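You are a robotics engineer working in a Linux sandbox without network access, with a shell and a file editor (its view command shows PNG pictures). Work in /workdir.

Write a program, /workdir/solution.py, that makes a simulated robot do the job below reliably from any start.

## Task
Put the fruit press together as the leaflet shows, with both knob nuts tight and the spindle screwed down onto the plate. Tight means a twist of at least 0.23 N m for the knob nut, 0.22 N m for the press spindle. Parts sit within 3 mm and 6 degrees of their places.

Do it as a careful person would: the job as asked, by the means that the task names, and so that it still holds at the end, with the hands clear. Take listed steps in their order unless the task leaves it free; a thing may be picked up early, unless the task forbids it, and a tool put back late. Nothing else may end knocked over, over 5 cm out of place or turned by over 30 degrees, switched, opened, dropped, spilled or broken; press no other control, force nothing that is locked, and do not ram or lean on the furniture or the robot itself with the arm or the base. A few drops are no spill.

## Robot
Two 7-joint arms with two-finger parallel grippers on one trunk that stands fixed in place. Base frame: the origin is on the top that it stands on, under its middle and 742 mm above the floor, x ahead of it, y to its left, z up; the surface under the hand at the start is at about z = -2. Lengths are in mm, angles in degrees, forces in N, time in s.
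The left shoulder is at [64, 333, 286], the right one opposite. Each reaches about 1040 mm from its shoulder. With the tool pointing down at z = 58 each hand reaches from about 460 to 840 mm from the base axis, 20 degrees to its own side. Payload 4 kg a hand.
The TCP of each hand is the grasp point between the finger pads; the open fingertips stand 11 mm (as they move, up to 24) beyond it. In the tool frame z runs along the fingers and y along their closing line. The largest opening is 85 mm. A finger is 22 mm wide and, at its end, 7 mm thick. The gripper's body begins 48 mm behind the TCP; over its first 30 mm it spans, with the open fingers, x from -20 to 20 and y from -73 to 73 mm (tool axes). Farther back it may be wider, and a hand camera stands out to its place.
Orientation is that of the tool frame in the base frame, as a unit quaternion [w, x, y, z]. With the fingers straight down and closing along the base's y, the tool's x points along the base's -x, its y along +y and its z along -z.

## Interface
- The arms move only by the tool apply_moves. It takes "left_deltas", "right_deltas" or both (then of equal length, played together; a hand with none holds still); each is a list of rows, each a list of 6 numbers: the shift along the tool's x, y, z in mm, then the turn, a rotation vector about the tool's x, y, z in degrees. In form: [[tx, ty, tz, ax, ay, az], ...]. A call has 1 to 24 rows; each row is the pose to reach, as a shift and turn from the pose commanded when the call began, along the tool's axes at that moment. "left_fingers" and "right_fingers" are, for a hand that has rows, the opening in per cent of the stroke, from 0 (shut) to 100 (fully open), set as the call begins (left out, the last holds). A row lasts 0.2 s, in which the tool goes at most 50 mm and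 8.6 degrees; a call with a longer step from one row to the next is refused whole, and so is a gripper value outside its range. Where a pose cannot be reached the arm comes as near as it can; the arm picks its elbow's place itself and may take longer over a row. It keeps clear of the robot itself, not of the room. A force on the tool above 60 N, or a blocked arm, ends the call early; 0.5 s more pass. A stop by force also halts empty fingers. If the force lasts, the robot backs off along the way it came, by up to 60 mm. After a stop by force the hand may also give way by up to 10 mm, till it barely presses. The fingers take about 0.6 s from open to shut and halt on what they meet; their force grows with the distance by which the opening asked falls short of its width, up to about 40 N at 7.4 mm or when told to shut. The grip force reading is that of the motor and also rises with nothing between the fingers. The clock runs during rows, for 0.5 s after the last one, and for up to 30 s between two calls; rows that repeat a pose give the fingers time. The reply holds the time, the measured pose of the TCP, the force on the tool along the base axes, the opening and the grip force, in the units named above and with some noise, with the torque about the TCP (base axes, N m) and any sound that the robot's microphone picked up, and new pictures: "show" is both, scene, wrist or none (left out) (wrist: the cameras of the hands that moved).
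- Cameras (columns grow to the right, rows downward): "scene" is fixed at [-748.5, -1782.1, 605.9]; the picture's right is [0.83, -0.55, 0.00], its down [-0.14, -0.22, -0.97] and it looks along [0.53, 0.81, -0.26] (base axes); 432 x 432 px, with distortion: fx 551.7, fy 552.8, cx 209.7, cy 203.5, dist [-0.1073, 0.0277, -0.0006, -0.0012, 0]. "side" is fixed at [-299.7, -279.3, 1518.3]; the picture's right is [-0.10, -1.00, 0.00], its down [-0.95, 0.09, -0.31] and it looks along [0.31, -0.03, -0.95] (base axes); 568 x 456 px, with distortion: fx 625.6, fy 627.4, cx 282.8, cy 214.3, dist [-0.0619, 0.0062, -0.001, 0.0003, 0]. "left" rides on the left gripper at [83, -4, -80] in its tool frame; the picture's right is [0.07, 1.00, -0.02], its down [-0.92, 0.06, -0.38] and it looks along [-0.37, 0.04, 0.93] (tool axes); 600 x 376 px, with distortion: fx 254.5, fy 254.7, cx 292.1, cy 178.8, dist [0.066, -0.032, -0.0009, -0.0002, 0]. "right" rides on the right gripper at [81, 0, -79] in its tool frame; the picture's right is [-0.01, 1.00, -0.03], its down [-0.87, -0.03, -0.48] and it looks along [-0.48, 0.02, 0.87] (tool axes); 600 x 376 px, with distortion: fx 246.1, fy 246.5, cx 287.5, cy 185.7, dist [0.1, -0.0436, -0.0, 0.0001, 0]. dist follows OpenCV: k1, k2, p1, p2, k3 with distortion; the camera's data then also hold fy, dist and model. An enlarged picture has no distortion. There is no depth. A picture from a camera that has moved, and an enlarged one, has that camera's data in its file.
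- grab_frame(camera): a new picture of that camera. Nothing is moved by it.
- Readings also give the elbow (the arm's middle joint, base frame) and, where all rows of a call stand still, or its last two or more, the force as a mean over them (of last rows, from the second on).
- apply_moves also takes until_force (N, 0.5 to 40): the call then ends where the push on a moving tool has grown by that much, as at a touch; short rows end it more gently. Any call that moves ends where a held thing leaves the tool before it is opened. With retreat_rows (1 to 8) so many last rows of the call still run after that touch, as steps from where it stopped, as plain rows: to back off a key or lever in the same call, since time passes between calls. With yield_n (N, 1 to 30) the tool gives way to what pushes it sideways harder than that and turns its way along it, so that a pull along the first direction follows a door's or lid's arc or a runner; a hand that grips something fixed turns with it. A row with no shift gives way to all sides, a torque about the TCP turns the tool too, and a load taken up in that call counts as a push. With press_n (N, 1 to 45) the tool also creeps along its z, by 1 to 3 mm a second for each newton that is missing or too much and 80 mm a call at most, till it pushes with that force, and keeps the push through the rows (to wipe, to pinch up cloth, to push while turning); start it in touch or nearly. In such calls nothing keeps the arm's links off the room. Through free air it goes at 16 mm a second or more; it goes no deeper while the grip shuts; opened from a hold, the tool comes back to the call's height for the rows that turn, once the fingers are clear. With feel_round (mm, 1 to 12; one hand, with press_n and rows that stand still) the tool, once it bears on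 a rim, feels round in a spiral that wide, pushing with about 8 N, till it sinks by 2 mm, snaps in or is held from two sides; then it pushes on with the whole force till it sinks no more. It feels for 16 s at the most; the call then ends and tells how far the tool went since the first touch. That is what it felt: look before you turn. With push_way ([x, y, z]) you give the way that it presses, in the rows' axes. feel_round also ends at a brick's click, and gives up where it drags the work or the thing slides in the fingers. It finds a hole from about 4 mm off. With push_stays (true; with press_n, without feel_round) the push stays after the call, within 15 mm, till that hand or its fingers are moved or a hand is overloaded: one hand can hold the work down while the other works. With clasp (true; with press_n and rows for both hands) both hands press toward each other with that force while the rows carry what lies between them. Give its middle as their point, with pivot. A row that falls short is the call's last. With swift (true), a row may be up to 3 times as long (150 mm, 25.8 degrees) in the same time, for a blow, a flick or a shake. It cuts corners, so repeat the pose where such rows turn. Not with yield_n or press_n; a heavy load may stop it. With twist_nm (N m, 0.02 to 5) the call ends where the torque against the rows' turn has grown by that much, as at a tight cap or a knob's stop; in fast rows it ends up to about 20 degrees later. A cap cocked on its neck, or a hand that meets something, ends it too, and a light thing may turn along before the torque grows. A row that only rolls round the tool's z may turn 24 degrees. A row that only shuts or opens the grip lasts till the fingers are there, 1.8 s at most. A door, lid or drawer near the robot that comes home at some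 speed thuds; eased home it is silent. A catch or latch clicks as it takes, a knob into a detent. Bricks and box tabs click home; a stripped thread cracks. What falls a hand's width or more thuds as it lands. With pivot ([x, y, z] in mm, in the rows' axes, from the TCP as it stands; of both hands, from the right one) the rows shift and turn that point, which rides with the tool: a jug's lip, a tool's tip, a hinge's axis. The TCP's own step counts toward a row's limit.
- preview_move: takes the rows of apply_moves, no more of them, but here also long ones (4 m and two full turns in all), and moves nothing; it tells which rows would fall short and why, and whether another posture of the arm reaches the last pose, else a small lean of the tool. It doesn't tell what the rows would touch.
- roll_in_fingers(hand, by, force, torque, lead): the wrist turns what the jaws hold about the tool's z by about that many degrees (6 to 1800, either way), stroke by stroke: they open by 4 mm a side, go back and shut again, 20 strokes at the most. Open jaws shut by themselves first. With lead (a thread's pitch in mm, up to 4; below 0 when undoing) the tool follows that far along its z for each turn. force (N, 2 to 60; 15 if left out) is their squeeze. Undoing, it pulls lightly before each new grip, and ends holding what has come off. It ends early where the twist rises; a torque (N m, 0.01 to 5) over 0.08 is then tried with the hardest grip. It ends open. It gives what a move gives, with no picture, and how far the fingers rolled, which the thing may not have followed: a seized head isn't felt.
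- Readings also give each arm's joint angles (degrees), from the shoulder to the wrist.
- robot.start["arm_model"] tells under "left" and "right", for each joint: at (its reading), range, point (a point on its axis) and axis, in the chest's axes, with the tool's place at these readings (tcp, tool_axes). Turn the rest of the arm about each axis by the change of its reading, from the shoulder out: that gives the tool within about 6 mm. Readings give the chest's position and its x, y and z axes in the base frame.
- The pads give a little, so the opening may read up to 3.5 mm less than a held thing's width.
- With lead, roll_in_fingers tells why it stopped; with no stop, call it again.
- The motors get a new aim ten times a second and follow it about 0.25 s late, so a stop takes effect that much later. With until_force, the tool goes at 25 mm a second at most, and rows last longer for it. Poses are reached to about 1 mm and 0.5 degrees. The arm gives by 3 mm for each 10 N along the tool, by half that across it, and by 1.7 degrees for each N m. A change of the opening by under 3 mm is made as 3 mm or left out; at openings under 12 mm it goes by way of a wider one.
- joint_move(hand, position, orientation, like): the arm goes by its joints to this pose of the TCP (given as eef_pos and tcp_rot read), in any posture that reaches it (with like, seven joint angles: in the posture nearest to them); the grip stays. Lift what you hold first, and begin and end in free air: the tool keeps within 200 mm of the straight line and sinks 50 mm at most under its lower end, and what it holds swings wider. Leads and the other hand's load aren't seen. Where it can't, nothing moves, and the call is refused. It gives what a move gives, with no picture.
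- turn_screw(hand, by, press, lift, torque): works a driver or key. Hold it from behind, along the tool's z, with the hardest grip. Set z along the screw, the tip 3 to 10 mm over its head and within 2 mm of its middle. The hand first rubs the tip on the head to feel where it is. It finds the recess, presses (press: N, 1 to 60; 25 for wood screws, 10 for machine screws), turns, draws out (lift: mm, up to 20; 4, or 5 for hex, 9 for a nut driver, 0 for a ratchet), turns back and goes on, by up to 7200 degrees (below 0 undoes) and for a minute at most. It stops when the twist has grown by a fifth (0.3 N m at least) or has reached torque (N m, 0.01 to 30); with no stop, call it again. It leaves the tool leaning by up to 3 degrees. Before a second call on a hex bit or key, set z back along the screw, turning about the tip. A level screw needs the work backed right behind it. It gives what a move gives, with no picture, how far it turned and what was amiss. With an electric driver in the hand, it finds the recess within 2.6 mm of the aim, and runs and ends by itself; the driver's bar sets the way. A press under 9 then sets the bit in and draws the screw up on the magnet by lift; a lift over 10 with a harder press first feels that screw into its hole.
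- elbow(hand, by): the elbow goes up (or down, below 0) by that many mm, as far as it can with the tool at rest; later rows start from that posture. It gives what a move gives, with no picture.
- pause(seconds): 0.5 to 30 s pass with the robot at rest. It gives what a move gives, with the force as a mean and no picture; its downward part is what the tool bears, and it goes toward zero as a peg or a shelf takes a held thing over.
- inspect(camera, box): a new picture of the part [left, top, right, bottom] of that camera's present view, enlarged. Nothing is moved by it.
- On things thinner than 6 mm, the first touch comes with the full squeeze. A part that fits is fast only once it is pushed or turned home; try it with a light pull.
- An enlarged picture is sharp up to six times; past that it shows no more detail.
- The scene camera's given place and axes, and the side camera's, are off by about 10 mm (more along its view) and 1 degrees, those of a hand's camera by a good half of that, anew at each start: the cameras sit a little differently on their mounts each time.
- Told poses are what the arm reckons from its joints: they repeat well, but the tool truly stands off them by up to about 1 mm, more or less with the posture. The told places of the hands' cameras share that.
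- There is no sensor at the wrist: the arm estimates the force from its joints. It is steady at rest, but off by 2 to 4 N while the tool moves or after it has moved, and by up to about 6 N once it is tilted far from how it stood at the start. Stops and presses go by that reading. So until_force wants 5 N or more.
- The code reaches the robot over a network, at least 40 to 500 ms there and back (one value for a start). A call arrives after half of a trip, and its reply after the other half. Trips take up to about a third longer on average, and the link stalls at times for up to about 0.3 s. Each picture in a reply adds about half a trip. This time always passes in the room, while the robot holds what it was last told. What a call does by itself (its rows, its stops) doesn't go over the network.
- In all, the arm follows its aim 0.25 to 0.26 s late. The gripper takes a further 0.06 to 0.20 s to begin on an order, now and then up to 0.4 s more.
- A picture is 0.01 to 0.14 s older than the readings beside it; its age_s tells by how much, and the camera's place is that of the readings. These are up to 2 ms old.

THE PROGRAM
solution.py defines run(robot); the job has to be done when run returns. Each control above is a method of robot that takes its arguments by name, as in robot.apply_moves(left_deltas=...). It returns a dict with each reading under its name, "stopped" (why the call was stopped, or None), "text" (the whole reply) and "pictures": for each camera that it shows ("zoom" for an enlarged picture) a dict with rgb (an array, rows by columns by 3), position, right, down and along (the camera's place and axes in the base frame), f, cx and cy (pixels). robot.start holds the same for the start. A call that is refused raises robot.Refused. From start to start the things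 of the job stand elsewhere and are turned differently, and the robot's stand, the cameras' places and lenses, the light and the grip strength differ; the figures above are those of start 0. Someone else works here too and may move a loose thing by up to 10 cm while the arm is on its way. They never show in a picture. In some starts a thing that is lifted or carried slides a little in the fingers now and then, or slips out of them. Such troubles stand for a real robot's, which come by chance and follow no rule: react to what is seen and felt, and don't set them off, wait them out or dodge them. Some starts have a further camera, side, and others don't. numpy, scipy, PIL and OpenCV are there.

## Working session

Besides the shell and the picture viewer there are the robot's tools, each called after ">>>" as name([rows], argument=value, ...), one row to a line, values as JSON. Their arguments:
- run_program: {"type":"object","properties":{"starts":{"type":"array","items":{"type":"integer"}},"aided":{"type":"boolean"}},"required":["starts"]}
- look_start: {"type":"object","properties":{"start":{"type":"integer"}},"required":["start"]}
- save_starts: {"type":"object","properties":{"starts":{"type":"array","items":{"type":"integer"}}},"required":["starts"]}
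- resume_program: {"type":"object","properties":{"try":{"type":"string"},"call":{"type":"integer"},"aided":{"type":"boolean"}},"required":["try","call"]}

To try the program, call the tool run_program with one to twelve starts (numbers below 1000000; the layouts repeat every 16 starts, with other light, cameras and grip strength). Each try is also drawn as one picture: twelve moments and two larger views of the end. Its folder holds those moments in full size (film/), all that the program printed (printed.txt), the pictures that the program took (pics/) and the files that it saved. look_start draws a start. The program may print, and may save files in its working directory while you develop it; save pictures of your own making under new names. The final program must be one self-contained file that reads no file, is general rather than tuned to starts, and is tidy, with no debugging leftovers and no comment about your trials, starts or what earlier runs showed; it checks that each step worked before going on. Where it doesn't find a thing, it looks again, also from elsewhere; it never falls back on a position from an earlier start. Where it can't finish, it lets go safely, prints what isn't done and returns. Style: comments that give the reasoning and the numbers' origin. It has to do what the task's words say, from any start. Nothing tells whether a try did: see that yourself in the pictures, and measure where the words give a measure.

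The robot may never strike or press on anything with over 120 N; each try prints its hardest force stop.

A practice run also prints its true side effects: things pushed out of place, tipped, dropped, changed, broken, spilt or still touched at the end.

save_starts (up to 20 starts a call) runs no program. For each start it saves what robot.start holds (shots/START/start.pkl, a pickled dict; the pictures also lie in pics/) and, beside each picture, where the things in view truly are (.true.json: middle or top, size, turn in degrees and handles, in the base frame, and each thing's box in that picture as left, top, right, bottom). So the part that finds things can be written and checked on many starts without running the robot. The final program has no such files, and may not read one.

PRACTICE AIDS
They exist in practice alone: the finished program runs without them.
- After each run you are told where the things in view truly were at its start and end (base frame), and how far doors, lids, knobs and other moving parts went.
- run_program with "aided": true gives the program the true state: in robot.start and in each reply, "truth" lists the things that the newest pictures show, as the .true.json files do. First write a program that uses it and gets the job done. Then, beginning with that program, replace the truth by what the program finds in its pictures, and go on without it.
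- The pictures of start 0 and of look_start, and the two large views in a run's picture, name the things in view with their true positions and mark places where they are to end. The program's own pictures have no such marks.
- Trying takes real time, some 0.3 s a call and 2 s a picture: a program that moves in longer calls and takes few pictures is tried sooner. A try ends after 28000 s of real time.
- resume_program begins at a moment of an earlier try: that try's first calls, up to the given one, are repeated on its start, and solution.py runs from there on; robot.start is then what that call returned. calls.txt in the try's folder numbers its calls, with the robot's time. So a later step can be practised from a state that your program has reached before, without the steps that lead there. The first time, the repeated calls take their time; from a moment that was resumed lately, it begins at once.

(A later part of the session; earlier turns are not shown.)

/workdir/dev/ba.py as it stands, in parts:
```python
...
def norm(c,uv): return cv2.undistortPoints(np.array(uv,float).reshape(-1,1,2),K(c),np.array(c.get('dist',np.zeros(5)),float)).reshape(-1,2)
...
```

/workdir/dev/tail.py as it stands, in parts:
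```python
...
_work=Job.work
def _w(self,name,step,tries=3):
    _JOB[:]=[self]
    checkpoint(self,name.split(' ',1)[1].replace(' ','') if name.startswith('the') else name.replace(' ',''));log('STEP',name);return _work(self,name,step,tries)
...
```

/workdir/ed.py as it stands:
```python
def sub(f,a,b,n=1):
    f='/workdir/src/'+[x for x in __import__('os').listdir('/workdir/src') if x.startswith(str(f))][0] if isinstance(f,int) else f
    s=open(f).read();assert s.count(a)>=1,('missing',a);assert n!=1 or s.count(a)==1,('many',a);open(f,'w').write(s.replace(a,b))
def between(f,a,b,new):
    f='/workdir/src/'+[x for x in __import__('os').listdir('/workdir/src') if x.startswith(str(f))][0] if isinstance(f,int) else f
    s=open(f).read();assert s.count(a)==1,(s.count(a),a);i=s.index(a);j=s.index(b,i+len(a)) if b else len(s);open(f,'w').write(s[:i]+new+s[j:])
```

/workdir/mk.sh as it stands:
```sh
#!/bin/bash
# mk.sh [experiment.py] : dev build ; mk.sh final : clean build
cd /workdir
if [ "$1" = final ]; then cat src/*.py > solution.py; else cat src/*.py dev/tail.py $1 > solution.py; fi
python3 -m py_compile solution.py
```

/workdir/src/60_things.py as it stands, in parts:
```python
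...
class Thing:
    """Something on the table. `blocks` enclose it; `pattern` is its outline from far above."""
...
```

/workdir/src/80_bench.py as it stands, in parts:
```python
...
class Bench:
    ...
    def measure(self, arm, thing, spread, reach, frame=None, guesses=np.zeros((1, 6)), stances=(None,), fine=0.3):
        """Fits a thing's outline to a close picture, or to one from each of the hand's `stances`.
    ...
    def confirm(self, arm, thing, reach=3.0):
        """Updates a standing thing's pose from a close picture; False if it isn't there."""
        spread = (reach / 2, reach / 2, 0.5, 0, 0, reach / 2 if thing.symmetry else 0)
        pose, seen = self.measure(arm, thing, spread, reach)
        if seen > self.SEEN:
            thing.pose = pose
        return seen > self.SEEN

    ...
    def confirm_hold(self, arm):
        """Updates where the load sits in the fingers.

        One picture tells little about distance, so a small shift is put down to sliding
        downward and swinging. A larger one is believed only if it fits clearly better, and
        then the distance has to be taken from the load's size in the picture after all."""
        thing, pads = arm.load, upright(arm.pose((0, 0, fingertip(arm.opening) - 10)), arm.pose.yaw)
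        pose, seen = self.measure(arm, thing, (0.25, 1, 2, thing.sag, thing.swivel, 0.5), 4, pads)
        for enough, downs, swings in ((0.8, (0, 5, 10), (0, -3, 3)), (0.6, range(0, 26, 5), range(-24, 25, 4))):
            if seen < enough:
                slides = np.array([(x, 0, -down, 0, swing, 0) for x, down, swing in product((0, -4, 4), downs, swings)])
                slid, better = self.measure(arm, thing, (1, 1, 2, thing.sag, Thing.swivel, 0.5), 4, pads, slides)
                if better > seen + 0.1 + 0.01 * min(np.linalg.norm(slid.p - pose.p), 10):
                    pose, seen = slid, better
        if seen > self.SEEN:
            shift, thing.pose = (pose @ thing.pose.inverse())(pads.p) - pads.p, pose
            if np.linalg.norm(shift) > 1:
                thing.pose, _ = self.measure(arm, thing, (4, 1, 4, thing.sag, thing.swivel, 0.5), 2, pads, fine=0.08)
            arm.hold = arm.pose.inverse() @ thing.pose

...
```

```bash
cd /workdir; grep -v "apply\|joint" runs/070_start32/log.txt | cut -c1-190 | head -24; tail -1 runs/070_start32/log.txt
```

```text
[0 0s] [ 119.58 -590.42   -1.34] [  0.93  -3.66 108.27]
[1 0s]   fit 1 stave HELD 0.18 189 x [ 0.03  0.86 -1.6  -0.26 -0.03  0.01] at [ 119.27 -590.36   58.16] yaw -41.5 lean 0.3  TRUE-fit [-8.7, 11.5, -18.9] tilt 16
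[2 0s]   fit 2 stave HELD 0.28 189 x [ 0.1  -2.57 -0.65 -0.11 -0.69 -0.09] at [ 115.5  -589.8    49.33] yaw -41.6 lean 3.7 (27 guesses) TRUE-fit [-6.1, 8.2, -9.9] tilt 16
[3 0s]   fit 3 stave HELD 0.42 189 x [ 0.49 -3.09 -2.49  0.15 -1.23 -0.07] at [  99.59 -607.67   49.86] yaw -41.6 lean 13.2 (234 guesses) TRUE-fit [4.0, 19.2, -9.1] tilt 16
[4 0s]   fit 4 stave HELD 0.15 179 x [ 1.71 -0.12  1.67  0.06  0.65  0.25] at [  99.3  -608.14   51.23] yaw -41.3 lean 12.6  TRUE-fit [4.8, 20.0, -10.6] tilt 16
[9 417s]   fit 5 stave HELD 0.23 180 x [-0.01  0.19 -0.3   0.11  2.01  0.04] at [ 231.87 -288.45   66.46] yaw 176.5 lean 2.0  TRUE-fit [8.8, -18.6, -5.2] tilt 19
[10 417s]   fit 6 stave HELD 0.34 180 x [ 0.09 -0.48  2.42  0.3   0.81 -0.04] at [ 232.95 -276.6    69.47] yaw 176.5 lean 2.2 (27 guesses) TRUE-fit [7.7, -26.5, -8.2] tilt 19
[11 417s]   fit 7 stave HELD 0.43 180 x [-0.21 -1.84  1.6   0.04 -0.89 -0.18] at [ 237.41 -236.76   74.94] yaw 176.4 lean 24.9 (234 guesses) TRUE-fit [4.9, -45.5, -8.6] tilt 19
[13 421s]   fit 8 stave ring  0.70 136 x [-2.63  0.23  1.06  0.    0.    0.23] at [ 278.45 -286.45   21.62] yaw -3.1 lean 0.0  TRUE-fit [-0.6, -0.0, 0.7] tilt 0
[14 421s]   fit 9 stave HELD 0.29 180 x [ 0.03  1.59 -0.82  0.2  -1.18  0.06] at [ 230.83 -281.66   44.71] yaw 176.6 lean 1.1  TRUE-fit [12.0, -21.5, -4.4] tilt 20
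[15 421s]   fit 10 stave HELD 0.35 180 x [-0.14  0.92 -2.64  0.55  0.08  0.21] at [ 230.79 -282.58   43.11] yaw 176.8 lean 2.9 (27 guesses) TRUE-fit [11.8, -18.9, -2.8] tilt 20
[16 421s]   fit 11 stave HELD 0.44 180 x [ 0.49 -1.7  -1.79 -0.04 -0.75 -0.04] at [ 237.57 -235.54   55.  ] yaw 176.5 lean 24.7 (234 guesses) TRUE-fit [6.9, -45.9, -9.7] tilt 20
[21 432s]   fit 12 stave HELD 0.15 160 x [ 0.01  0.03  1.19  0.05 -0.57 -0.04] at [ 230.21 -281.88   30.17] yaw 177.0 lean 0.6  TRUE-fit [15.7, -21.7, -5.9] tilt 26
[22 432s]   fit 13 stave HELD 0.29 159 x [ 0.11 -0.22  1.29  0.03 -0.37 -0.06] at [ 231.02 -272.62   30.65] yaw 177.0 lean 3.4 (27 guesses) TRUE-fit [15.1, -28.3, -6.3] tilt 26
[23 432s]   fit 14 stave HELD 0.51 159 x [ 0.23 -1.28  3.11 -0.01 -0.67 -0.14] at [ 234.32 -234.85   43.45] yaw 176.9 lean 24.7 (234 guesses) TRUE-fit [13.0, -46.5, -14.1] tilt 26
[24 432s]   fit 15 stave HELD 0.24 147 x [-0.44  0.06 -0.31 -0.09  0.1  -0.14] at [ 234.49 -235.48   43.05] yaw 176.7 lean 24.6  TRUE-fit [12.9, -45.9, -13.8] tilt 26
[26 435s]   fit 16 stave ring  0.41 124 x [-0.82 -3.86  0.38  0.    0.    1.26] at [ 277.42 -290.27   22.  ] yaw -1.8 lean 0.0  TRUE-fit [-0.6, -0.4, 0.3] tilt 0
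[27 435s]   fit 17 stave HELD 0.32 145 x [-0.03 -0.41 -0.95  0.08  1.7  -0.06] at [ 229.69 -287.4    45.85] yaw 176.7 lean 1.9  TRUE-fit [10.0, -19.6, -12.5] tilt 18
[28 435s]   fit 18 stave HELD 0.36 145 x [-0.54 -0.47  3.89  0.24  0.06  0.01] at [ 229.78 -280.9    50.87] yaw 176.8 lean 0.5 (27 guesses) TRUE-fit [9.8, -24.5, -17.6] tilt 18
[29 435s]   fit 19 stave HELD 0.41 145 x [-0.48 -0.4   2.61  0.15  3.13 -0.09] at [ 229.94 -279.81   50.67] yaw 176.7 lean 4.7 (234 guesses) TRUE-fit [10.0, -20.9, -17.2] tilt 18
[33 444s] Traceback (most recent call last):
  File "solution.py", line 2149, in run
    try:(globals().get('main') or _run)(_R)
        ~~~~~~~~~~~~~~~~~~~~~~~~~~~~~~~^^^^
[35 444s] real 86 cpu 11 MB 136
```

```bash
cd /workdir; sed -n 76,145p src/60_things.py; sed -n 194,214p src/60_things.py; sed -n 247,356p src/60_things.py; cat src/40_search.py; sed -n 1,92p src/10_geometry.py
```

```text
def slanted(depth, yaw, tilt):
    """The way from a point between the pads to the fingertips `depth` beyond it."""
    return depth * hand_axes(yaw, tilt)[:, 2]


class Press(Thing):
    """The base with its pan and posts; x points from the spout to the notch in the rim."""

    name = "press base"
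    BOARD, FLOOR, RIM, SHOULDER, STUD = 20.7, 26, 45.1, 168, 202  # heights
    POSTS = (-103, 103)
    blocks = [box(7, 0, 193, 250, 0, BOARD), drum(0, 0, 80, 0, FLOOR), box(-95, 0, 34, 24, 0, 40),
              *[drum(0, y, r, 0, top) for y in POSTS for r, top in ((14, 29), (8, 168), (4, 202))]]
    board = np.vstack([rectangle((7, 0, BOARD), 193, 249.7, WARM, step=6),
                       *[arc((7.4 + x, y, 21.2), 5.5, -WARM, count=8) for x in (-81, 81) for y in (-108.7, 108.7)]])
    pattern = np.vstack([board, arc(RIM * UP, 79.8, -WARM, count=80), rectangle((-92, 0, 29), 25, 16, -WARM),
                         *[arc((0, y, z), r, RED, count=12) for y in POSTS for z, r in ((29, 14), (166, 8))]])

    def outline(self, eye):
        parts = [self.board, arc(self.RIM * UP, 79.75, ANY, 90, 140), arc(self.RIM * UP, 79.75, ANY, -90, 140)]
        for y in self.POSTS:
            parts += [rod((0, y, 40), (0, y, 161), 7.9, eye, RED, 5), rod((0, y, 174), (0, y, 198), 3.9, eye, ANY)]
        return np.vstack(parts)


class Stud(Thing):
    """The threaded end of a post; its frame lies in the middle of its top face."""

    name, symmetry = "post's stud", 0
    blocks = [drum(0, 0, 4, -20, 0)]

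    def outline(self, eye):
        """The thread's ridges could pass for the top face's rim; the post's red shoulder can't."""
        return np.vstack([arc(0 * UP, 3.0, ANY, count=24), rod(-9 * UP, -2 * UP, 4.0, eye, ANY, 1),
                          *[arc(-34.8 * UP, 7.9, RED, bearing(eye) + side, 56, 14) for side in (-118, 118)]])


class Ring(Thing):
    """The stave ring; x points to its blue tab."""

    name = "stave ring"
    TOP, SLOTS = 23, 52
    blocks = [drum(0, 0, 74, 0, TOP), box(85, 0, 22, 22, 15, TOP)]
    hole = np.vstack([arc(TOP * UP, 41, DARK, 0, 140, 20), arc(TOP * UP, 41, DARK, 180, 140, 20),
                      line((8, -35, TOP), (8, 35, TOP), BRIGHT), line((-8, 35, TOP), (-8, -35, TOP), BRIGHT)])
    face = np.vstack([hole, arc(TOP * UP, 74, BRIGHT, 180, 335, 60),
                      *[rectangle(52 * heading(a) + 23 * UP, 9.9, 25.3, DARK, a, 4) for a in range(0, 360, 45)]])
    pattern = np.vstack([face, rectangle((85, 0, TOP), 22, 22, -WARM, step=1.5)])
    filled = False  # the staves hide its slots, and shade its hole

    def outline(self, eye):
        if not self.filled:
            return self.face
        tab = rectangle((85, 0, self.TOP), 22, 22, ANY, step=1.5)
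        return np.vstack([edge(self.hole[:, :3], self.hole[:, 3:6], ANY), arc(self.TOP * UP, 74, BRIGHT, 180, 335, 90),
                          tab[tab[:, 0] > 76]])

    def grips(self):
        """By the bar across its middle. The bar runs from post to post, and so the hand must
        lean or stand off the middle for its camera to pass."""
        return [self.pinch(slanted(9, yaw, tilt) + (0, y, 16), yaw, tilt, 16, 10, abs(y) / 20)
                for yaw in (90, -90) for tilt in range(-20, 26, 5) for y in (0, -6, 6, -12, 12)]


def stave_section(thickness, z):
    """Flat on the inside, and outside an arc round the basket's middle."""
    bow = [(thickness - 4.5 - 2.5 * (y / 17) ** 2, y, z) for y in (-17, -8.5, 0, 8.5, 17)]
    return np.array([(-4.5, -17, z), *bow, (-4.5, 17, z)])


    def distance(self, points, solid_below=True):
        inside = self.scale * self.INNER - np.linalg.norm(self.pose.inverse()(points)[..., :2], axis=-1)
        return np.maximum(super().distance(points, solid_below), inside)

    def outline(self, eye):
        near, away = bearing(eye), np.hypot(eye[0], eye[1])
        if away < max(self.INNER, eye[2] / 3):  # from overhead, its upper rim is all that the staves leave in sight
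            return np.vstack([arc(self.TOP * UP, self.OUTER, DARK - WARM, count=60),
                              arc(self.TOP * UP, self.INNER + self.BEVEL, DARK, count=60)])
        outer, inner = (2 * np.degrees(np.arccos(min(0.99, r / away))) for r in (self.OUTER, self.INNER))
        return np.vstack([arc(z * UP, r, cue, middle, 0.92 * span, int(span / 5)) for z, r, cue, middle, span in (
            (0, self.OUTER, DARK, near, outer), (self.TOP, self.OUTER, DARK, near + 180, 360 - outer),
            (self.TOP - self.BEVEL, self.INNER, BRIGHT, near, inner),
            (self.BEVEL, self.INNER, BRIGHT, near + 180, 360 - inner))])

    def grips(self):
        """By the upper 9 mm of its wall, so that the rest can pass over the staves' bevels."""
        return [self.pinch(60.65 * heading(a) + 13 * UP, a + side, tilt, 3, 16, abs(tilt) / 5)
                for a in range(0, 360, 20) for side in (90, -90) for tilt in (0, -12, 12)]



class Nut(Thing):
    """A lobed black knob; its brass core is flush with its top and stands out below as a boss."""

    name, symmetry, play, tumbles = "knob nut", 0, 1.2, True
    BOSS, MIDDLE, TOP, KNOB = 5, 11, 18, 16.2  # three heights, and the lobes' mean radius
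    LEAD_IN, PITCH = 3.2, 1.3  # how far it drops onto its stud unturned, and then with each turn
    CREEP = 2.0  # a turn in degrees that adds some 0.3 N m once it is seated
    SCATTER = 0.2  # N m; of the twist's readings once it is seated
    DUCK = 0  # by how much the open fingers must rise to turn back round it
    blocks = [drum(0, 0, 17, 0, TOP)]
    pattern = np.vstack([arc(14 * UP, 16.5, DARK, count=30), arc(TOP * UP, 9, WARM, count=30)])
    brass = np.vstack([arc(TOP * UP, 9.05, BRIGHT + WARM / 2), arc(TOP * UP, 4.26, ANY, count=18)])
    roll = None  # unless it is known to stand upright: by how much it lies turned about its y axis

    def lay(self, roll):
        self.roll, self.symmetry = roll, int(roll == 90)
        self.blocks = [box(-2, 0, self.TOP, 34, 0, 33)] if roll == 90 else Nut.blocks

    def rolled(self, roll):
        """Where its upright frame goes when it is turned by that much and touches the table."""
        return Pose({0: self.MIDDLE, 180: self.TOP - self.MIDDLE}.get(roll, 16) * UP, turn(y=roll)) @ Pose(-self.MIDDLE * UP)

    def encloses(self, points):
        radius, z = np.linalg.norm(points[..., :2], axis=-1), points[..., 2]
        return np.min([np.where(z > self.BOSS + 0.25, self.KNOB, 9) - radius, z, self.TOP - 0.8 - z], axis=0) > 0.25

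    def outline(self, eye):
        """The brass alone gives its place best, but only the whole body tells how it lies."""
        if self.roll is None:
            return self.brass
        eye, ends = self.rolled(self.roll).inverse()(eye), (self.BOSS * UP, (self.TOP - 0.8) * UP)  # up to the bevel
        knob = np.vstack([rod(*ends, self.KNOB, eye, DARK, 2), *[arc(end, self.KNOB, DARK, count=50) for end in ends]])
        inward = np.cross(knob[:, 3:6], self.MIDDLE * UP - knob[:, :3]) * (eye - knob[:, :3])
        knob[:, 3:6] *= np.sign(inward.sum(1, keepdims=True))  # the knob lies to their left from every side
        brass = np.vstack([self.brass, arc(0 * UP, 9, ANY), arc(0 * UP, 5, ANY, count=18), rod(0 * UP, ends[0], 9, eye, ANY, 1)])
        edges = np.vstack([knob[~self.screened(knob, eye)[1]], brass])
        return moved(edges[~self.screened(edges, eye)[0]], self.rolled(self.roll))

    def grips(self):
        """A lowered camera sees the brass ring almost edge on, so that is a last resort.
        A fallen nut is taken deeper: by its lobes to be turned, or by its faces to be moved."""
        if self.roll:
            sides = [(0, 0, 33), (180, 0, 33)] + [(90, -2, self.TOP), (-90, -2, self.TOP)] * (self.roll == 90)
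            return [self.pinch(slanted(11, yaw, tilt) + (x, 0, 13.7 + abs(tilt) / 8), yaw, tilt, width, 16)
                    for yaw, x, width in sides for tilt in range(-40, 61, 10)]
        return [self.pinch(slanted(6, yaw, tilt) + (10 + abs(tilt) / 7) * UP, yaw, tilt, 33, 14, min(tilt, 0) ** 2 / 250)
                for yaw in range(0, 360, 20) for tilt in range(-40, 51, 10)]


class Spindle(Thing):
    """The press spindle; x runs along its handle."""

    name, symmetry, rise, play = "press spindle", 2, 48, 1.2
    sag = swivel = 0  # it hangs plumb, which is truer than what its short hub can show
    HANDLE, TOP = 84, 96
    LEAD_IN, PITCH, CREEP, SCATTER, DUCK = 5, 7.4, 0.7, 0.06, 30
    blocks = [drum(0, 0, 7, 0, 72), drum(0, 0, 12, 72, TOP), box(0, 0, 110, 16, 76, 92)]
    pattern = np.vstack([rectangle((34, 0, 86), 42, 16, YELLOW), rectangle((-34, 0, 86), 42, 16, YELLOW),
                         arc(TOP * UP, 12, -WARM, count=30)])

    def outline(self, eye):
        """Hub and handle only; the handle hides the shaft from a hand that holds it."""
        parts = [arc(self.TOP * UP, 11.25, ANY)]
        for side in (-1, 1):
            parts += [rod((24 * side, 0, self.HANDLE), (50 * side, 0, self.HANDLE), 8, eye, ANY, 2),
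                      moved(arc(0 * UP, 7, ANY, 180 * (side * eye[0] < 0), 120, 10),
                            Pose((54.5 * side, 0, self.HANDLE), turn(y=90)))]
        return np.vstack(parts)

    def grips(self):
        """By the hub, with the handle passing between the pads."""
        return [self.pinch(slanted(11, yaw, tilt) + self.HANDLE * UP, yaw, tilt, 24, 14)
                for yaw in (0, 180) for tilt in range(-32, 33, 8)]


class Block(Thing):
    """The block in which the spindle stands, its tip 6 above the table."""

    name, symmetry = "spindle's block", 4
    blocks = [box(0, 0, 80, 80, 0, 42)]
    pattern = np.vstack([rectangle(42 * UP, 80, 80, WARM, step=5), arc(102 * UP, 12, -WARM, count=30)])


class Leaflet(Thing):
    """The leaflet's stand, a tent whose front rises from x = -100 to the ridge at x = 0."""

    name = "leaflet"
    blocks = [box(0, 0, 215 * (1 - z / 290), 460, 0, z + 32) for z in range(0, 280, 32)]
    pattern = np.vstack([line((-100, 215, 0), (-100, -215, 0), BRIGHT, 6),
                         *[line((x + 12 * g, 218 * g, 2.76 * (x + 100)), (x - 12 * g, 218 * g, 2.76 * (x + 100)), BRIGHT, 2)
                           for x in (-88, -64, -40) for g in (-1, 1)]])


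class Pole(Thing):
    """The robot's camera pole with its foot and bracket; it leans backward."""

    blocks = [drum(0, 0, 60, 0, 20), drum(0, 0, 48, 0, 80), box(-20, 0, 170, 60, 0, 135), box(-120, 0, 260, 50, 0, 1500)]


class Column(Thing):
    """An arm's foot up to its shoulder, with the 15 mm that the robot itself keeps clear of it."""

    blocks = [box(0, 0, 106, 106, 0, 10), drum(0, 0, 62, 0, 340)]


class ParkedArm(Thing):
    blocks = [drum(0, 0, 65, 0, 1500)]


# ------------------------------------------------------------------------------ searching

class Chart:
    """Several views laid onto level planes. Edges that lie in a plane add up there, while
    those above or below it fall on a different cell in each view and fade."""

    CELL = 2.0  # mm; about one pixel of a camera half a metre up

    def __init__(self, views, low, high):
        self.low = np.array(low[:2], float)
        self.size = tuple(fft.next_fast_len(int(n)) for n in (np.array(high[:2]) - self.low) / self.CELL)
        self.sheets, self.layer = [], lru_cache(maxsize=8)(self.layer)
        for view in views:
            lens = np.array([[view.f[0], 0, view.centre[0]], [0, view.f[1], view.centre[1]], [0, 0, 1]])
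            columns, rows = np.meshgrid(*map(np.arange, view.size))
            rays = unit(np.dstack([columns, rows, np.ones_like(rows)]) @ np.linalg.inv(lens).T)
            clear = cv2.erode(cv2.undistort(1 - view.fingers(), lens, view.dist), np.ones((7, 7)), borderValue=0)
            # A view counts by its pixels per square millimetre of the plane.
            weight = clear * np.maximum(-rays @ view.eye.R[2], 0) ** 3 * (view.f[0] / view.eye.p[2]) ** 2
            rgb = cv2.undistort(view.rgb, lens, view.dist)
            self.sheets.append((lens @ view.eye.R.T, view.eye.p, rgb, weight.astype(np.float32)))

    def points(self, z):
        columns, rows = np.meshgrid(*map(np.arange, self.size))
        return np.dstack([columns, rows, 0 * rows]) * self.CELL + np.r_[self.low, z]

    def steps(self, z, cue):
        """For each view, its steps in the plane z (complex, at most 1 long) and their weight."""
        for camera, eye, rgb, weight in self.sheets:
            plane = camera @ np.c_[self.CELL * np.eye(3)[:, :2], np.r_[self.low, z] - eye]
            shade, weight = (cv2.warpPerspective(sheet, plane, self.size, flags=cv2.INTER_LINEAR | cv2.WARP_INVERSE_MAP)
                             for sheet in (rgb @ np.float32(cue), weight))
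            step = cv2.Sobel(shade, -1, 1, 0, scale=0.25) + 1j * cv2.Sobel(shade, -1, 0, 1, scale=0.25)
            yield step / (np.abs(step) + 12), weight  # 12 grey levels count half

    def layer(self, z, cue):
        """The spectrum of all views' mean step."""
        total, weights = 0, 0.05
        for step, weight in self.steps(z, cue):
            total, weights = total + step * weight, weights + weight
        return fft.fft2(gaussian_filter(total / weights, 1.0))

    def bare(self, z):
        """The cells of the plane z that at least two views show within a wide area without edges."""
        votes = 0
        for step, weight in self.steps(z, BRIGHT):
            smooth = (np.abs(gaussian_filter(step, 1.5)) < 0.22) & (weight > 0.04)  # 3.5 grey levels; 5 mm a pixel
            smooth = cv2.erode(smooth.astype(np.uint8), np.ones((5, 5)))
            _, areas, sizes, _ = cv2.connectedComponentsWithStats(smooth)
            votes = votes + smooth * (sizes[areas, cv2.CC_STAT_AREA] * self.CELL ** 2 > 160 ** 2)  # wider than any part
        return votes >= 2

    def seek(self, outline, foot, scale, yaws, count=1, where=None):
        """The `count` best places of an upright outline, as (score, pose), best first.

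        `where` tells for an array of points whether it may stand there."""
        outline = outline[outline[:, 6:].any(1)]
        kinds, kind = np.unique(np.c_[outline[:, 2].round(), outline[:, 6:]], axis=0, return_inverse=True)
        layers = [self.layer(foot + scale * z, tuple(cue)) for z, *cue in kinds]
        best, best_yaw = np.full(self.size[::-1], -1.0), np.zeros(self.size[::-1])
        for yaw in yaws:
            turned, spectrum = moved(outline, upright((0, 0, 0), yaw), scale), 0
            for number, layer in enumerate(layers):
                samples = turned[kind.ravel() == number]
                stamp = np.zeros(best.shape, np.complex64)
                column, row = np.round(samples[:, :2] / self.CELL).astype(int).T
                np.add.at(stamp, (row, column), 1j * (samples[:, 3] + 1j * samples[:, 4]))
                spectrum = spectrum + layer * fft.fft2(stamp).conj()
            score = fft.ifft2(spectrum).real / len(outline)
            best_yaw[score > best] = yaw
            best = np.maximum(best, score)
        found, points = [], self.points(foot)
        if where:
            best[~where(points)] = -1
        for _ in range(count):
            _, score, _, cell = cv2.minMaxLoc(best)
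            found.append((score, upright(points[cell[::-1]], best_yaw[cell[::-1]])))
            cv2.circle(best, cell, 15, -1, -1)
        return found


from collections import Counter, namedtuple
from contextlib import contextmanager
from copy import copy
from functools import lru_cache, partial
from itertools import product

import cv2
import numpy as np
from scipy import fft
from scipy.ndimage import distance_transform_edt, gaussian_filter, label
from scipy.optimize import least_squares, linear_sum_assignment
from scipy.spatial import Delaunay, KDTree
from scipy.spatial.transform import Rotation

UP = np.array([0.0, 0.0, 1.0])


class Trouble(Exception):
    """A step did not work; the message tells what was seen or felt."""


# ------------------------------------------------------------------------------ geometry

def wrap(angle, period=360.0):
    return (angle + period / 2) % period - period / 2


def unit(v):
    return v / np.maximum(np.linalg.norm(v, axis=-1, keepdims=True), 1e-9)


def apart(a, b):
    """The distance between points as seen from above."""
    return np.linalg.norm((a - b)[..., :2], axis=-1)


def bearing(v):
    return float(np.degrees(np.arctan2(v[1], v[0])))


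def heading(angle):
    return np.array([np.cos(np.radians(angle)), np.sin(np.radians(angle)), 0.0])


def turn(x=0.0, y=0.0, z=0.0):
    """The matrix of a rotation vector given in degrees."""
    return cv2.Rodrigues(np.radians(np.array([x, y, z], float)))[0]


def turn_vector(matrix):
    return Rotation.from_matrix(matrix).as_rotvec(degrees=True)


class Pose:
    """A place and its axes; `a @ b` chains two poses, `a(points)` maps points."""

    def __init__(self, p=(0, 0, 0), R=np.eye(3)):
        self.p, self.R = np.array(p, float), np.array(R, float)

    def __matmul__(self, other):
        return Pose(self(other.p), self.R @ other.R)

    def __call__(self, points):
        return np.asarray(points, float) @ self.R.T + self.p

    def inverse(self):
        return Pose(-self.R.T @ self.p, self.R.T)

    def shifted(self, by):
        return Pose(self.p + by, self.R)

    def raised(self, by):
        return self.shifted(by * UP)

    def spun(self, angle):
        """The same place, turned about the vertical."""
        return Pose(self.p, turn(z=angle) @ self.R)

    @property
    def yaw(self):
        return bearing(self.R[:, 0])

    @property
    def lean(self):
        """The angle between the z axis and the upward vertical."""
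        return float(np.degrees(np.arccos(np.clip(self.R[2, 2], -1, 1))))


def upright(p, yaw=0.0):
    return Pose(p, turn(z=yaw))
```

```bash
cd /workdir; python3 - <<'E'
from ed import *
between(80,'''        for enough, downs, swings in (''','''        if seen > self.SEEN:
            shift,''','''        for enough, least, downs, swings in ((0.8, 0.5, (0, 5, 10), (0, -3, 3)), (0.6, 0.65, range(0, 21, 5), range(-20, 21, 4))):
            if seen < enough:
                slides = np.array([(x, 0, -down, 0, swing, 0) for x, down, swing in product((0, -4, 4), downs, swings)])
                slid, better = self.measure(arm, thing, (1, 1, 2, thing.sag, Thing.swivel, 0.5), 4, pads, slides)
                if better > max(least, seen + 0.1 + 0.01 * min(np.linalg.norm(slid.p - pose.p), 10)):
                    pose, seen = slid, better
''')
sub('/workdir/dev/tail.py','def _w(self,name,step,tries=3)','def _w(self,name,step,tries=4)')
E
./mk.sh; cp -r src src_bak3
```

```text
(no output)
```

>>> run_program(starts=[34,35,37,38,39,40,41], aided=true)

```text
start 34: the program ran to its end; ended at 1860 s after 966 calls; force stops 0; side effects: none; picture: runs/071_start34/film.png
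truly, at the start (base frame, mm): stave ring middle [361.0, 482.0, 10.0], turned -93.0 degrees; stave middle [199.0, 136.0, 59.0], turned 47.0 degrees; stave middle [166.0, 101.0, 59.0], turned 47.0 degrees; stave middle [133.0, 66.0, 59.0], turned 50.0 degrees; stave middle [100.0, 31.0, 59.0], turned 42.0 degrees; stave middle [242.0, 95.0, 59.0], turned -133.0 degrees; stave middle [209.0, 60.0, 59.0], turned -133.0 degrees; stave middle [176.0, 25.0, 59.0], turned -133.0 degrees; stave middle [144.0, -10.0, 59.0], turned -133.0 degrees; iron hoop middle [334.0, -195.0, 9.0], turned -114.0 degrees; pressing plate middle [521.0, 636.0, 48.0], turned -102.0 degrees; cross beam middle [194.0, 442.0, 14.0], turned -97.0 degrees; knob nut middle [238.0, 705.0, 8.0], turned -90.0 degrees; knob nut middle [430.0, 670.0, 8.0], turned -83.0 degrees; press spindle middle [498.0, -45.0, 51.0], turned 33.0 degrees; spindle block middle [498.0, -45.0, 19.0], turned -115.0 degrees
truly, at the end (base frame, mm): stave ring middle [396.0, 212.0, 35.0], turned -98.0 degrees; stave middle [393.0, 266.0, 85.0], turned -8.0 degrees; stave middle [354.0, 256.0, 85.0], turned 37.0 degrees; stave middle [333.0, 222.0, 85.0], turned 82.0 degrees; stave middle [343.0, 182.0, 85.0], turned 128.0 degrees; stave middle [417.0, 171.0, 85.0], turned -144.0 degrees; stave middle [428.0, 245.0, 85.0], turned -53.0 degrees; stave middle [438.0, 206.0, 85.0], turned -99.0 degrees; stave middle [378.0, 162.0, 85.0], turned 172.0 degrees; iron hoop middle [385.0, 214.0, 121.0], turned -22.0 degrees; pressing plate middle [387.0, 214.0, 95.0], turned -151.0 degrees; cross beam middle [386.0, 214.0, 175.0], turned 81.0 degrees; knob nut middle [370.0, 117.0, 191.0], turned 148.0 degrees; knob nut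 middle [401.0, 312.0, 191.0], turned -170.0 degrees; press spindle middle [386.0, 214.0, 191.0], turned 137.0 degrees; leaflet middle [709.0, 259.0, 126.0], turned -98.0 degrees
Trouble with the beam: the cross beam had to be looked for
The press is put together and tight.
END ring:1.1/0 stave8:1.6/0 hoop:1.1/0 plate:1.4/0 beam:0.7/0 nut2:0.6/0 spindle:1.0/0

start 35: the program ran to its end; ended at 1649 s after 876 calls; force stops 0; side effects: none; picture: runs/071_start35/film.png
truly, at the start (base frame, mm): stave ring middle [328.0, 536.0, 8.0], turned -80.0 degrees; stave middle [126.0, 158.0, 59.0], turned 90.0 degrees; stave middle [126.0, 109.0, 59.0], turned 90.0 degrees; stave middle [126.0, 60.0, 59.0], turned 90.0 degrees; stave middle [125.0, 12.0, 59.0], turned 90.0 degrees; stave middle [187.0, 158.0, 59.0], turned -91.0 degrees; stave middle [187.0, 109.0, 59.0], turned -90.0 degrees; stave middle [187.0, 60.0, 59.0], turned -90.0 degrees; stave middle [186.0, 11.0, 59.0], turned -90.0 degrees; iron hoop middle [198.0, -107.0, 8.0], turned -79.0 degrees; pressing plate middle [388.0, 660.0, 47.0], turned -96.0 degrees; cross beam middle [120.0, 592.0, 13.0], turned -99.0 degrees; knob nut middle [199.0, 781.0, 6.0], turned -71.0 degrees; knob nut middle [311.0, 777.0, 6.0], turned -99.0 degrees; press spindle middle [468.0, 46.0, 50.0], turned 52.0 degrees; spindle block middle [468.0, 46.0, 17.0], turned -77.0 degrees
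truly, at the end (base frame, mm): stave ring middle [355.0, 280.0, 34.0], turned -92.0 degrees; stave middle [290.0, 283.0, 85.0], turned 87.0 degrees; stave middle [305.0, 244.0, 85.0], turned 133.0 degrees; stave middle [381.0, 241.0, 85.0], turned -138.0 degrees; stave middle [342.0, 227.0, 85.0], turned 178.0 degrees; stave middle [397.0, 279.0, 85.0], turned -91.0 degrees; stave middle [383.0, 317.0, 85.0], turned -47.0 degrees; stave middle [307.0, 321.0, 85.0], turned 43.0 degrees; stave middle [345.0, 334.0, 85.0], turned -2.0 degrees; iron hoop middle [344.0, 281.0, 121.0], turned -20.0 degrees; pressing plate middle [345.0, 281.0, 95.0], turned -158.0 degrees; cross beam middle [344.0, 281.0, 177.0], turned 88.0 degrees; knob nut middle [339.0, 181.0, 194.0], turned -5.0 degrees; knob nut middle [348.0, 382.0, 194.0], turned 6.0 degrees; press spindle middle [344.0, 281.0, 193.0], turned -99.0 degrees; leaflet middle [629.0, 350.0, 137.0], turned -88.0 degrees
Trouble with knob nut 2: the knob nut had to be looked for
The press is put together and tight.
END ring:1.3/0 stave8:1.6/1 hoop:0.4/0 plate:1.4/0 beam:0.6/0 nut2:1.0/0 spindle:0.9/0

start 37: the program ran to its end; ended at 2014 s after 1030 calls; force stops 0; side effects: none; picture: runs/071_start37/film.png
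truly, at the start (base frame, mm): stave ring middle [270.0, -593.0, 3.0], turned -67.0 degrees; stave middle [182.0, -312.0, 52.0], turned 97.0 degrees; stave middle [188.0, -359.0, 52.0], turned 99.0 degrees; stave middle [194.0, -407.0, 52.0], turned 97.0 degrees; stave middle [200.0, -455.0, 52.0], turned 97.0 degrees; stave middle [242.0, -304.0, 52.0], turned -83.0 degrees; stave middle [248.0, -352.0, 52.0], turned -83.0 degrees; stave middle [254.0, -400.0, 52.0], turned -83.0 degrees; stave middle [260.0, -447.0, 52.0], turned -83.0 degrees; iron hoop middle [329.0, 95.0, 2.0], turned -63.0 degrees; pressing plate middle [504.0, -349.0, 41.0], turned -81.0 degrees; cross beam middle [149.0, 52.0, 7.0], turned -65.0 degrees; knob nut middle [146.0, 295.0, 0.0], turned -95.0 degrees; knob nut middle [226.0, 196.0, 0.0], turned -85.0 degrees; press spindle middle [300.0, 255.0, 43.0], turned -97.0 degrees; leaflet middle [573.0, -3.0, 129.0], turned -72.0 degrees
truly, at the end (base frame, mm): stave ring middle [382.0, -119.0, 28.0], turned -78.0 degrees; stave middle [321.0, -132.0, 78.0], turned 102.0 degrees; stave middle [383.0, -173.0, 78.0], turned -169.0 degrees; stave middle [424.0, -111.0, 78.0], turned -78.0 degrees; stave middle [361.0, -70.0, 78.0], turned 12.0 degrees; stave middle [416.0, -150.0, 78.0], turned -123.0 degrees; stave middle [344.0, -166.0, 78.0], turned 147.0 degrees; stave middle [401.0, -77.0, 78.0], turned -32.0 degrees; stave middle [327.0, -92.0, 78.0], turned 58.0 degrees; iron hoop middle [373.0, -121.0, 114.0], turned -93.0 degrees; pressing plate middle [373.0, -120.0, 88.0], turned -49.0 degrees; cross beam middle [373.0, -121.0, 168.0], turned -78.0 degrees; knob nut middle [352.0, -24.0, 185.0], turned 110.0 degrees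; knob nut middle [392.0, -218.0, 185.0], turned -42.0 degrees; press spindle middle [373.0, -121.0, 184.0], turned 52.0 degrees; leaflet middle [573.0, -3.0, 129.0], turned -72.0 degrees
Trouble with the hoop: the iron hoop had to be looked for
The press is put together and tight.
END ring:1.2/0 stave8:1.6/0 hoop:1.5/0 plate:1.4/0 beam:1.1/0 nut2:1.2/0 spindle:1.5/0

start 38: the program ran to its end; ended at 2058 s after 1029 calls; force stops 0; side effects: none; picture: runs/071_start38/film.png
truly, at the start (base frame, mm): stave ring middle [257.0, 508.0, 1.0], turned -121.0 degrees; stave middle [154.0, 137.0, 50.0], turned 99.0 degrees; stave middle [161.0, 90.0, 50.0], turned 98.0 degrees; stave middle [168.0, 43.0, 50.0], turned 98.0 degrees; stave middle [175.0, -4.0, 50.0], turned 98.0 degrees; stave middle [213.0, 145.0, 50.0], turned -82.0 degrees; stave middle [219.0, 98.0, 50.0], turned -82.0 degrees; stave middle [226.0, 52.0, 50.0], turned -82.0 degrees; stave middle [233.0, 5.0, 50.0], turned -82.0 degrees; iron hoop middle [219.0, -133.0, 0.0], turned -80.0 degrees; pressing plate middle [452.0, 149.0, 39.0], turned -103.0 degrees; cross beam middle [66.0, 529.0, 5.0], turned -72.0 degrees; knob nut middle [154.0, 655.0, -1.0], turned -85.0 degrees; knob nut middle [195.0, 814.0, -1.0], turned -88.0 degrees; press spindle middle [364.0, 757.0, 41.0], turned 106.0 degrees; spindle block middle [364.0, 757.0, 10.0], turned -11.0 degrees
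truly, at the end (base frame, mm): stave ring middle [330.0, 330.0, 25.0], turned -86.0 degrees; stave middle [267.0, 326.0, 75.0], turned 94.0 degrees; stave middle [285.0, 289.0, 75.0], turned 139.0 degrees; stave middle [359.0, 294.0, 75.0], turned -131.0 degrees; stave middle [323.0, 276.0, 75.0], turned -176.0 degrees; stave middle [316.0, 381.0, 75.0], turned 4.0 degrees; stave middle [372.0, 333.0, 75.0], turned -86.0 degrees; stave middle [353.0, 368.0, 75.0], turned -42.0 degrees; stave middle [280.0, 364.0, 75.0], turned 48.0 degrees; iron hoop middle [318.0, 329.0, 110.0], turned 2.0 degrees; pressing plate middle [319.0, 329.0, 85.0], turned -76.0 degrees; cross beam middle [319.0, 329.0, 164.0], turned 93.0 degrees; knob nut middle [325.0, 232.0, 180.0], turned 41.0 degrees; knob nut middle [313.0, 426.0, 180.0], turned 63.0 degrees; press spindle middle [319.0, 329.0, 180.0], turned -105.0 degrees; leaflet middle [635.0, 308.0, 118.0], turned -86.0 degrees
Trouble with the hoop: the iron hoop had to be looked for
The press is put together and tight.
END ring:1.0/0 stave8:1.5/1 hoop:0.9/0 plate:0.8/0 beam:0.8/0 nut2:0.8/0 spindle:1.7/0

start 39: the program ran to its end; ended at 1944 s after 1129 calls; force stops 0; side effects: none; picture: runs/071_start39/film.png
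truly, at the start (base frame, mm): stave ring middle [352.0, 54.0, 9.0], turned -104.0 degrees; stave middle [177.0, -310.0, 58.0], turned 141.0 degrees; stave middle [214.0, -340.0, 58.0], turned 141.0 degrees; stave middle [250.0, -370.0, 58.0], turned 141.0 degrees; stave middle [287.0, -400.0, 58.0], turned 141.0 degrees; stave middle [214.0, -264.0, 58.0], turned -39.0 degrees; stave middle [251.0, -294.0, 58.0], turned -39.0 degrees; stave middle [288.0, -324.0, 58.0], turned -39.0 degrees; stave middle [325.0, -354.0, 58.0], turned -39.0 degrees; iron hoop middle [323.0, -559.0, 9.0], turned -64.0 degrees; pressing plate middle [318.0, 266.0, 47.0], turned -96.0 degrees; cross beam middle [126.0, -34.0, 13.0], turned -69.0 degrees; knob nut middle [136.0, 201.0, 7.0], turned -50.0 degrees; knob nut middle [188.0, 212.0, 7.0], turned -121.0 degrees; press spindle middle [441.0, -430.0, 49.0], turned -33.0 degrees; leaflet middle [632.0, -96.0, 136.0], turned -79.0 degrees
truly, at the end (base frame, mm): stave ring middle [396.0, -155.0, 34.0], turned -80.0 degrees; stave middle [394.0, -208.0, 83.0], turned -170.0 degrees; stave middle [436.0, -148.0, 84.0], turned -79.0 degrees; stave middle [428.0, -187.0, 83.0], turned -125.0 degrees; stave middle [356.0, -200.0, 83.0], turned 145.0 degrees; stave middle [376.0, -106.0, 83.0], turned 10.0 degrees; stave middle [334.0, -165.0, 84.0], turned 101.0 degrees; stave middle [415.0, -115.0, 84.0], turned -35.0 degrees; stave middle [342.0, -127.0, 83.0], turned 55.0 degrees; iron hoop middle [384.0, -158.0, 119.0], turned 5.0 degrees; pressing plate middle [385.0, -158.0, 93.0], turned -116.0 degrees; cross beam middle [386.0, -158.0, 173.0], turned -80.0 degrees; knob nut middle [368.0, -61.0, 189.0], turned 44.0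 degrees; knob nut middle [401.0, -254.0, 189.0], turned -55.0 degrees; press spindle middle [386.0, -158.0, 188.0], turned 21.0 degrees; leaflet middle [632.0, -96.0, 136.0], turned -79.0 degrees
Trouble with the beam: the cross beam had to be looked for
The press is put together and tight.
END ring:0.9/0 stave8:1.3/1 hoop:1.5/0 plate:1.0/0 beam:1.4/0 nut2:0.9/0 spindle:1.4/0

start 40: the program ran to its end; ended at 1609 s after 822 calls; force stops 0; side effects: none; picture: runs/071_start40/film.png
truly, at the start (base frame, mm): stave ring middle [322.0, 58.0, 3.0], turned -86.0 degrees; stave middle [230.0, -349.0, 51.0], turned 84.0 degrees; stave middle [225.0, -395.0, 51.0], turned 84.0 degrees; stave middle [221.0, -441.0, 51.0], turned 80.0 degrees; stave middle [216.0, -487.0, 51.0], turned 84.0 degrees; stave middle [288.0, -355.0, 51.0], turned -96.0 degrees; stave middle [283.0, -401.0, 51.0], turned -96.0 degrees; stave middle [278.0, -447.0, 51.0], turned -96.0 degrees; stave middle [274.0, -493.0, 51.0], turned -96.0 degrees; iron hoop middle [414.0, -638.0, 3.0], turned -47.0 degrees; pressing plate middle [336.0, 247.0, 40.0], turned -30.0 degrees; cross beam middle [108.0, 28.0, 7.0], turned -80.0 degrees; knob nut middle [214.0, 224.0, 1.0], turned -53.0 degrees; knob nut middle [301.0, 355.0, 1.0], turned -95.0 degrees; press spindle middle [409.0, -445.0, 42.0], turned 148.0 degrees; leaflet middle [613.0, -226.0, 126.0], turned -97.0 degrees
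truly, at the end (base frame, mm): stave ring middle [366.0, -158.0, 27.0], turned -82.0 degrees; stave middle [349.0, -110.0, 76.0], turned 9.0 degrees; stave middle [406.0, -153.0, 76.0], turned -81.0 degrees; stave middle [305.0, -167.0, 76.0], turned 99.0 degrees; stave middle [362.0, -210.0, 76.0], turned -173.0 degrees; stave middle [397.0, -191.0, 76.0], turned -128.0 degrees; stave middle [325.0, -200.0, 76.0], turned 143.0 degrees; stave middle [387.0, -119.0, 76.0], turned -37.0 degrees; stave middle [315.0, -129.0, 76.0], turned 53.0 degrees; iron hoop middle [355.0, -160.0, 110.0], turned 16.0 degrees; pressing plate middle [355.0, -160.0, 85.0], turned -63.0 degrees; cross beam middle [356.0, -160.0, 162.0], turned -82.0 degrees; knob nut middle [368.0, -254.0, 178.0], turned 150.0 degrees; knob nut middle [342.0, -66.0, 178.0], turned 164.0 degrees; press spindle middle [356.0, -160.0, 178.0], turned 37.0 degrees; leaflet middle [613.0, -226.0, 126.0], turned -97.0 degrees
The press is put together and tight.
END ring:0.7/0 stave8:1.0/0 hoop:0.5/0 plate:0.6/0 beam:0.8/0 nut2:0.7/0 spindle:0.9/0

start 41: the program ran to its end; ended at 2280 s after 1054 calls; force stops 0; side effects: none; picture: runs/071_start41/film.png
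truly, at the start (base frame, mm): stave ring middle [379.0, 36.0, 3.0], turned -91.0 degrees; stave middle [176.0, -386.0, 53.0], turned 125.0 degrees; stave middle [204.0, -426.0, 53.0], turned 125.0 degrees; stave middle [233.0, -466.0, 53.0], turned 125.0 degrees; stave middle [261.0, -506.0, 53.0], turned 125.0 degrees; stave middle [226.0, -351.0, 53.0], turned -55.0 degrees; stave middle [254.0, -391.0, 53.0], turned -55.0 degrees; stave middle [282.0, -431.0, 53.0], turned -55.0 degrees; stave middle [310.0, -471.0, 53.0], turned -55.0 degrees; iron hoop middle [329.0, -674.0, 2.0], turned -105.0 degrees; pressing plate middle [377.0, -381.0, 42.0], turned -69.0 degrees; cross beam middle [198.0, 20.0, 7.0], turned -88.0 degrees; knob nut middle [96.0, 177.0, 0.0], turned -120.0 degrees; knob nut middle [225.0, 289.0, 0.0], turned -86.0 degrees; press spindle middle [463.0, 188.0, 44.0], turned -138.0 degrees; leaflet middle [617.0, -234.0, 123.0], turned -95.0 degrees
truly, at the end (base frame, mm): stave ring middle [373.0, -187.0, 28.0], turned -89.0 degrees; stave middle [363.0, -241.0, 79.0], turned -179.0 degrees; stave middle [416.0, -186.0, 79.0], turned -89.0 degrees; stave middle [325.0, -226.0, 79.0], turned 136.0 degrees; stave middle [401.0, -224.0, 79.0], turned -133.0 degrees; stave middle [308.0, -188.0, 79.0], turned 91.0 degrees; stave middle [399.0, -148.0, 79.0], turned -43.0 degrees; stave middle [323.0, -149.0, 79.0], turned 46.0 degrees; stave middle [361.0, -133.0, 79.0], turned 1.0 degrees; iron hoop middle [362.0, -188.0, 116.0], turned -23.0 degrees; pressing plate middle [363.0, -186.0, 89.0], turned -25.0 degrees; cross beam middle [362.0, -187.0, 171.0], turned -89.0 degrees; knob nut middle [360.0, -86.0, 188.0], turned -152.0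 degrees; knob nut middle [364.0, -287.0, 188.0], turned -150.0 degrees; press spindle middle [362.0, -187.0, 187.0], turned -121.0 degrees; leaflet middle [617.0, -234.0, 123.0], turned -95.0 degrees
Trouble with the stave ring: the stave ring had to be looked for
Trouble with knob nut 2: the knob nut slipped out of the fingers
The press is put together and tight.
END ring:0.5/0 stave8:0.6/0 hoop:1.3/1 plate:1.5/0 beam:0.3/0 nut2:0.9/0 spindle:0.7/0
```

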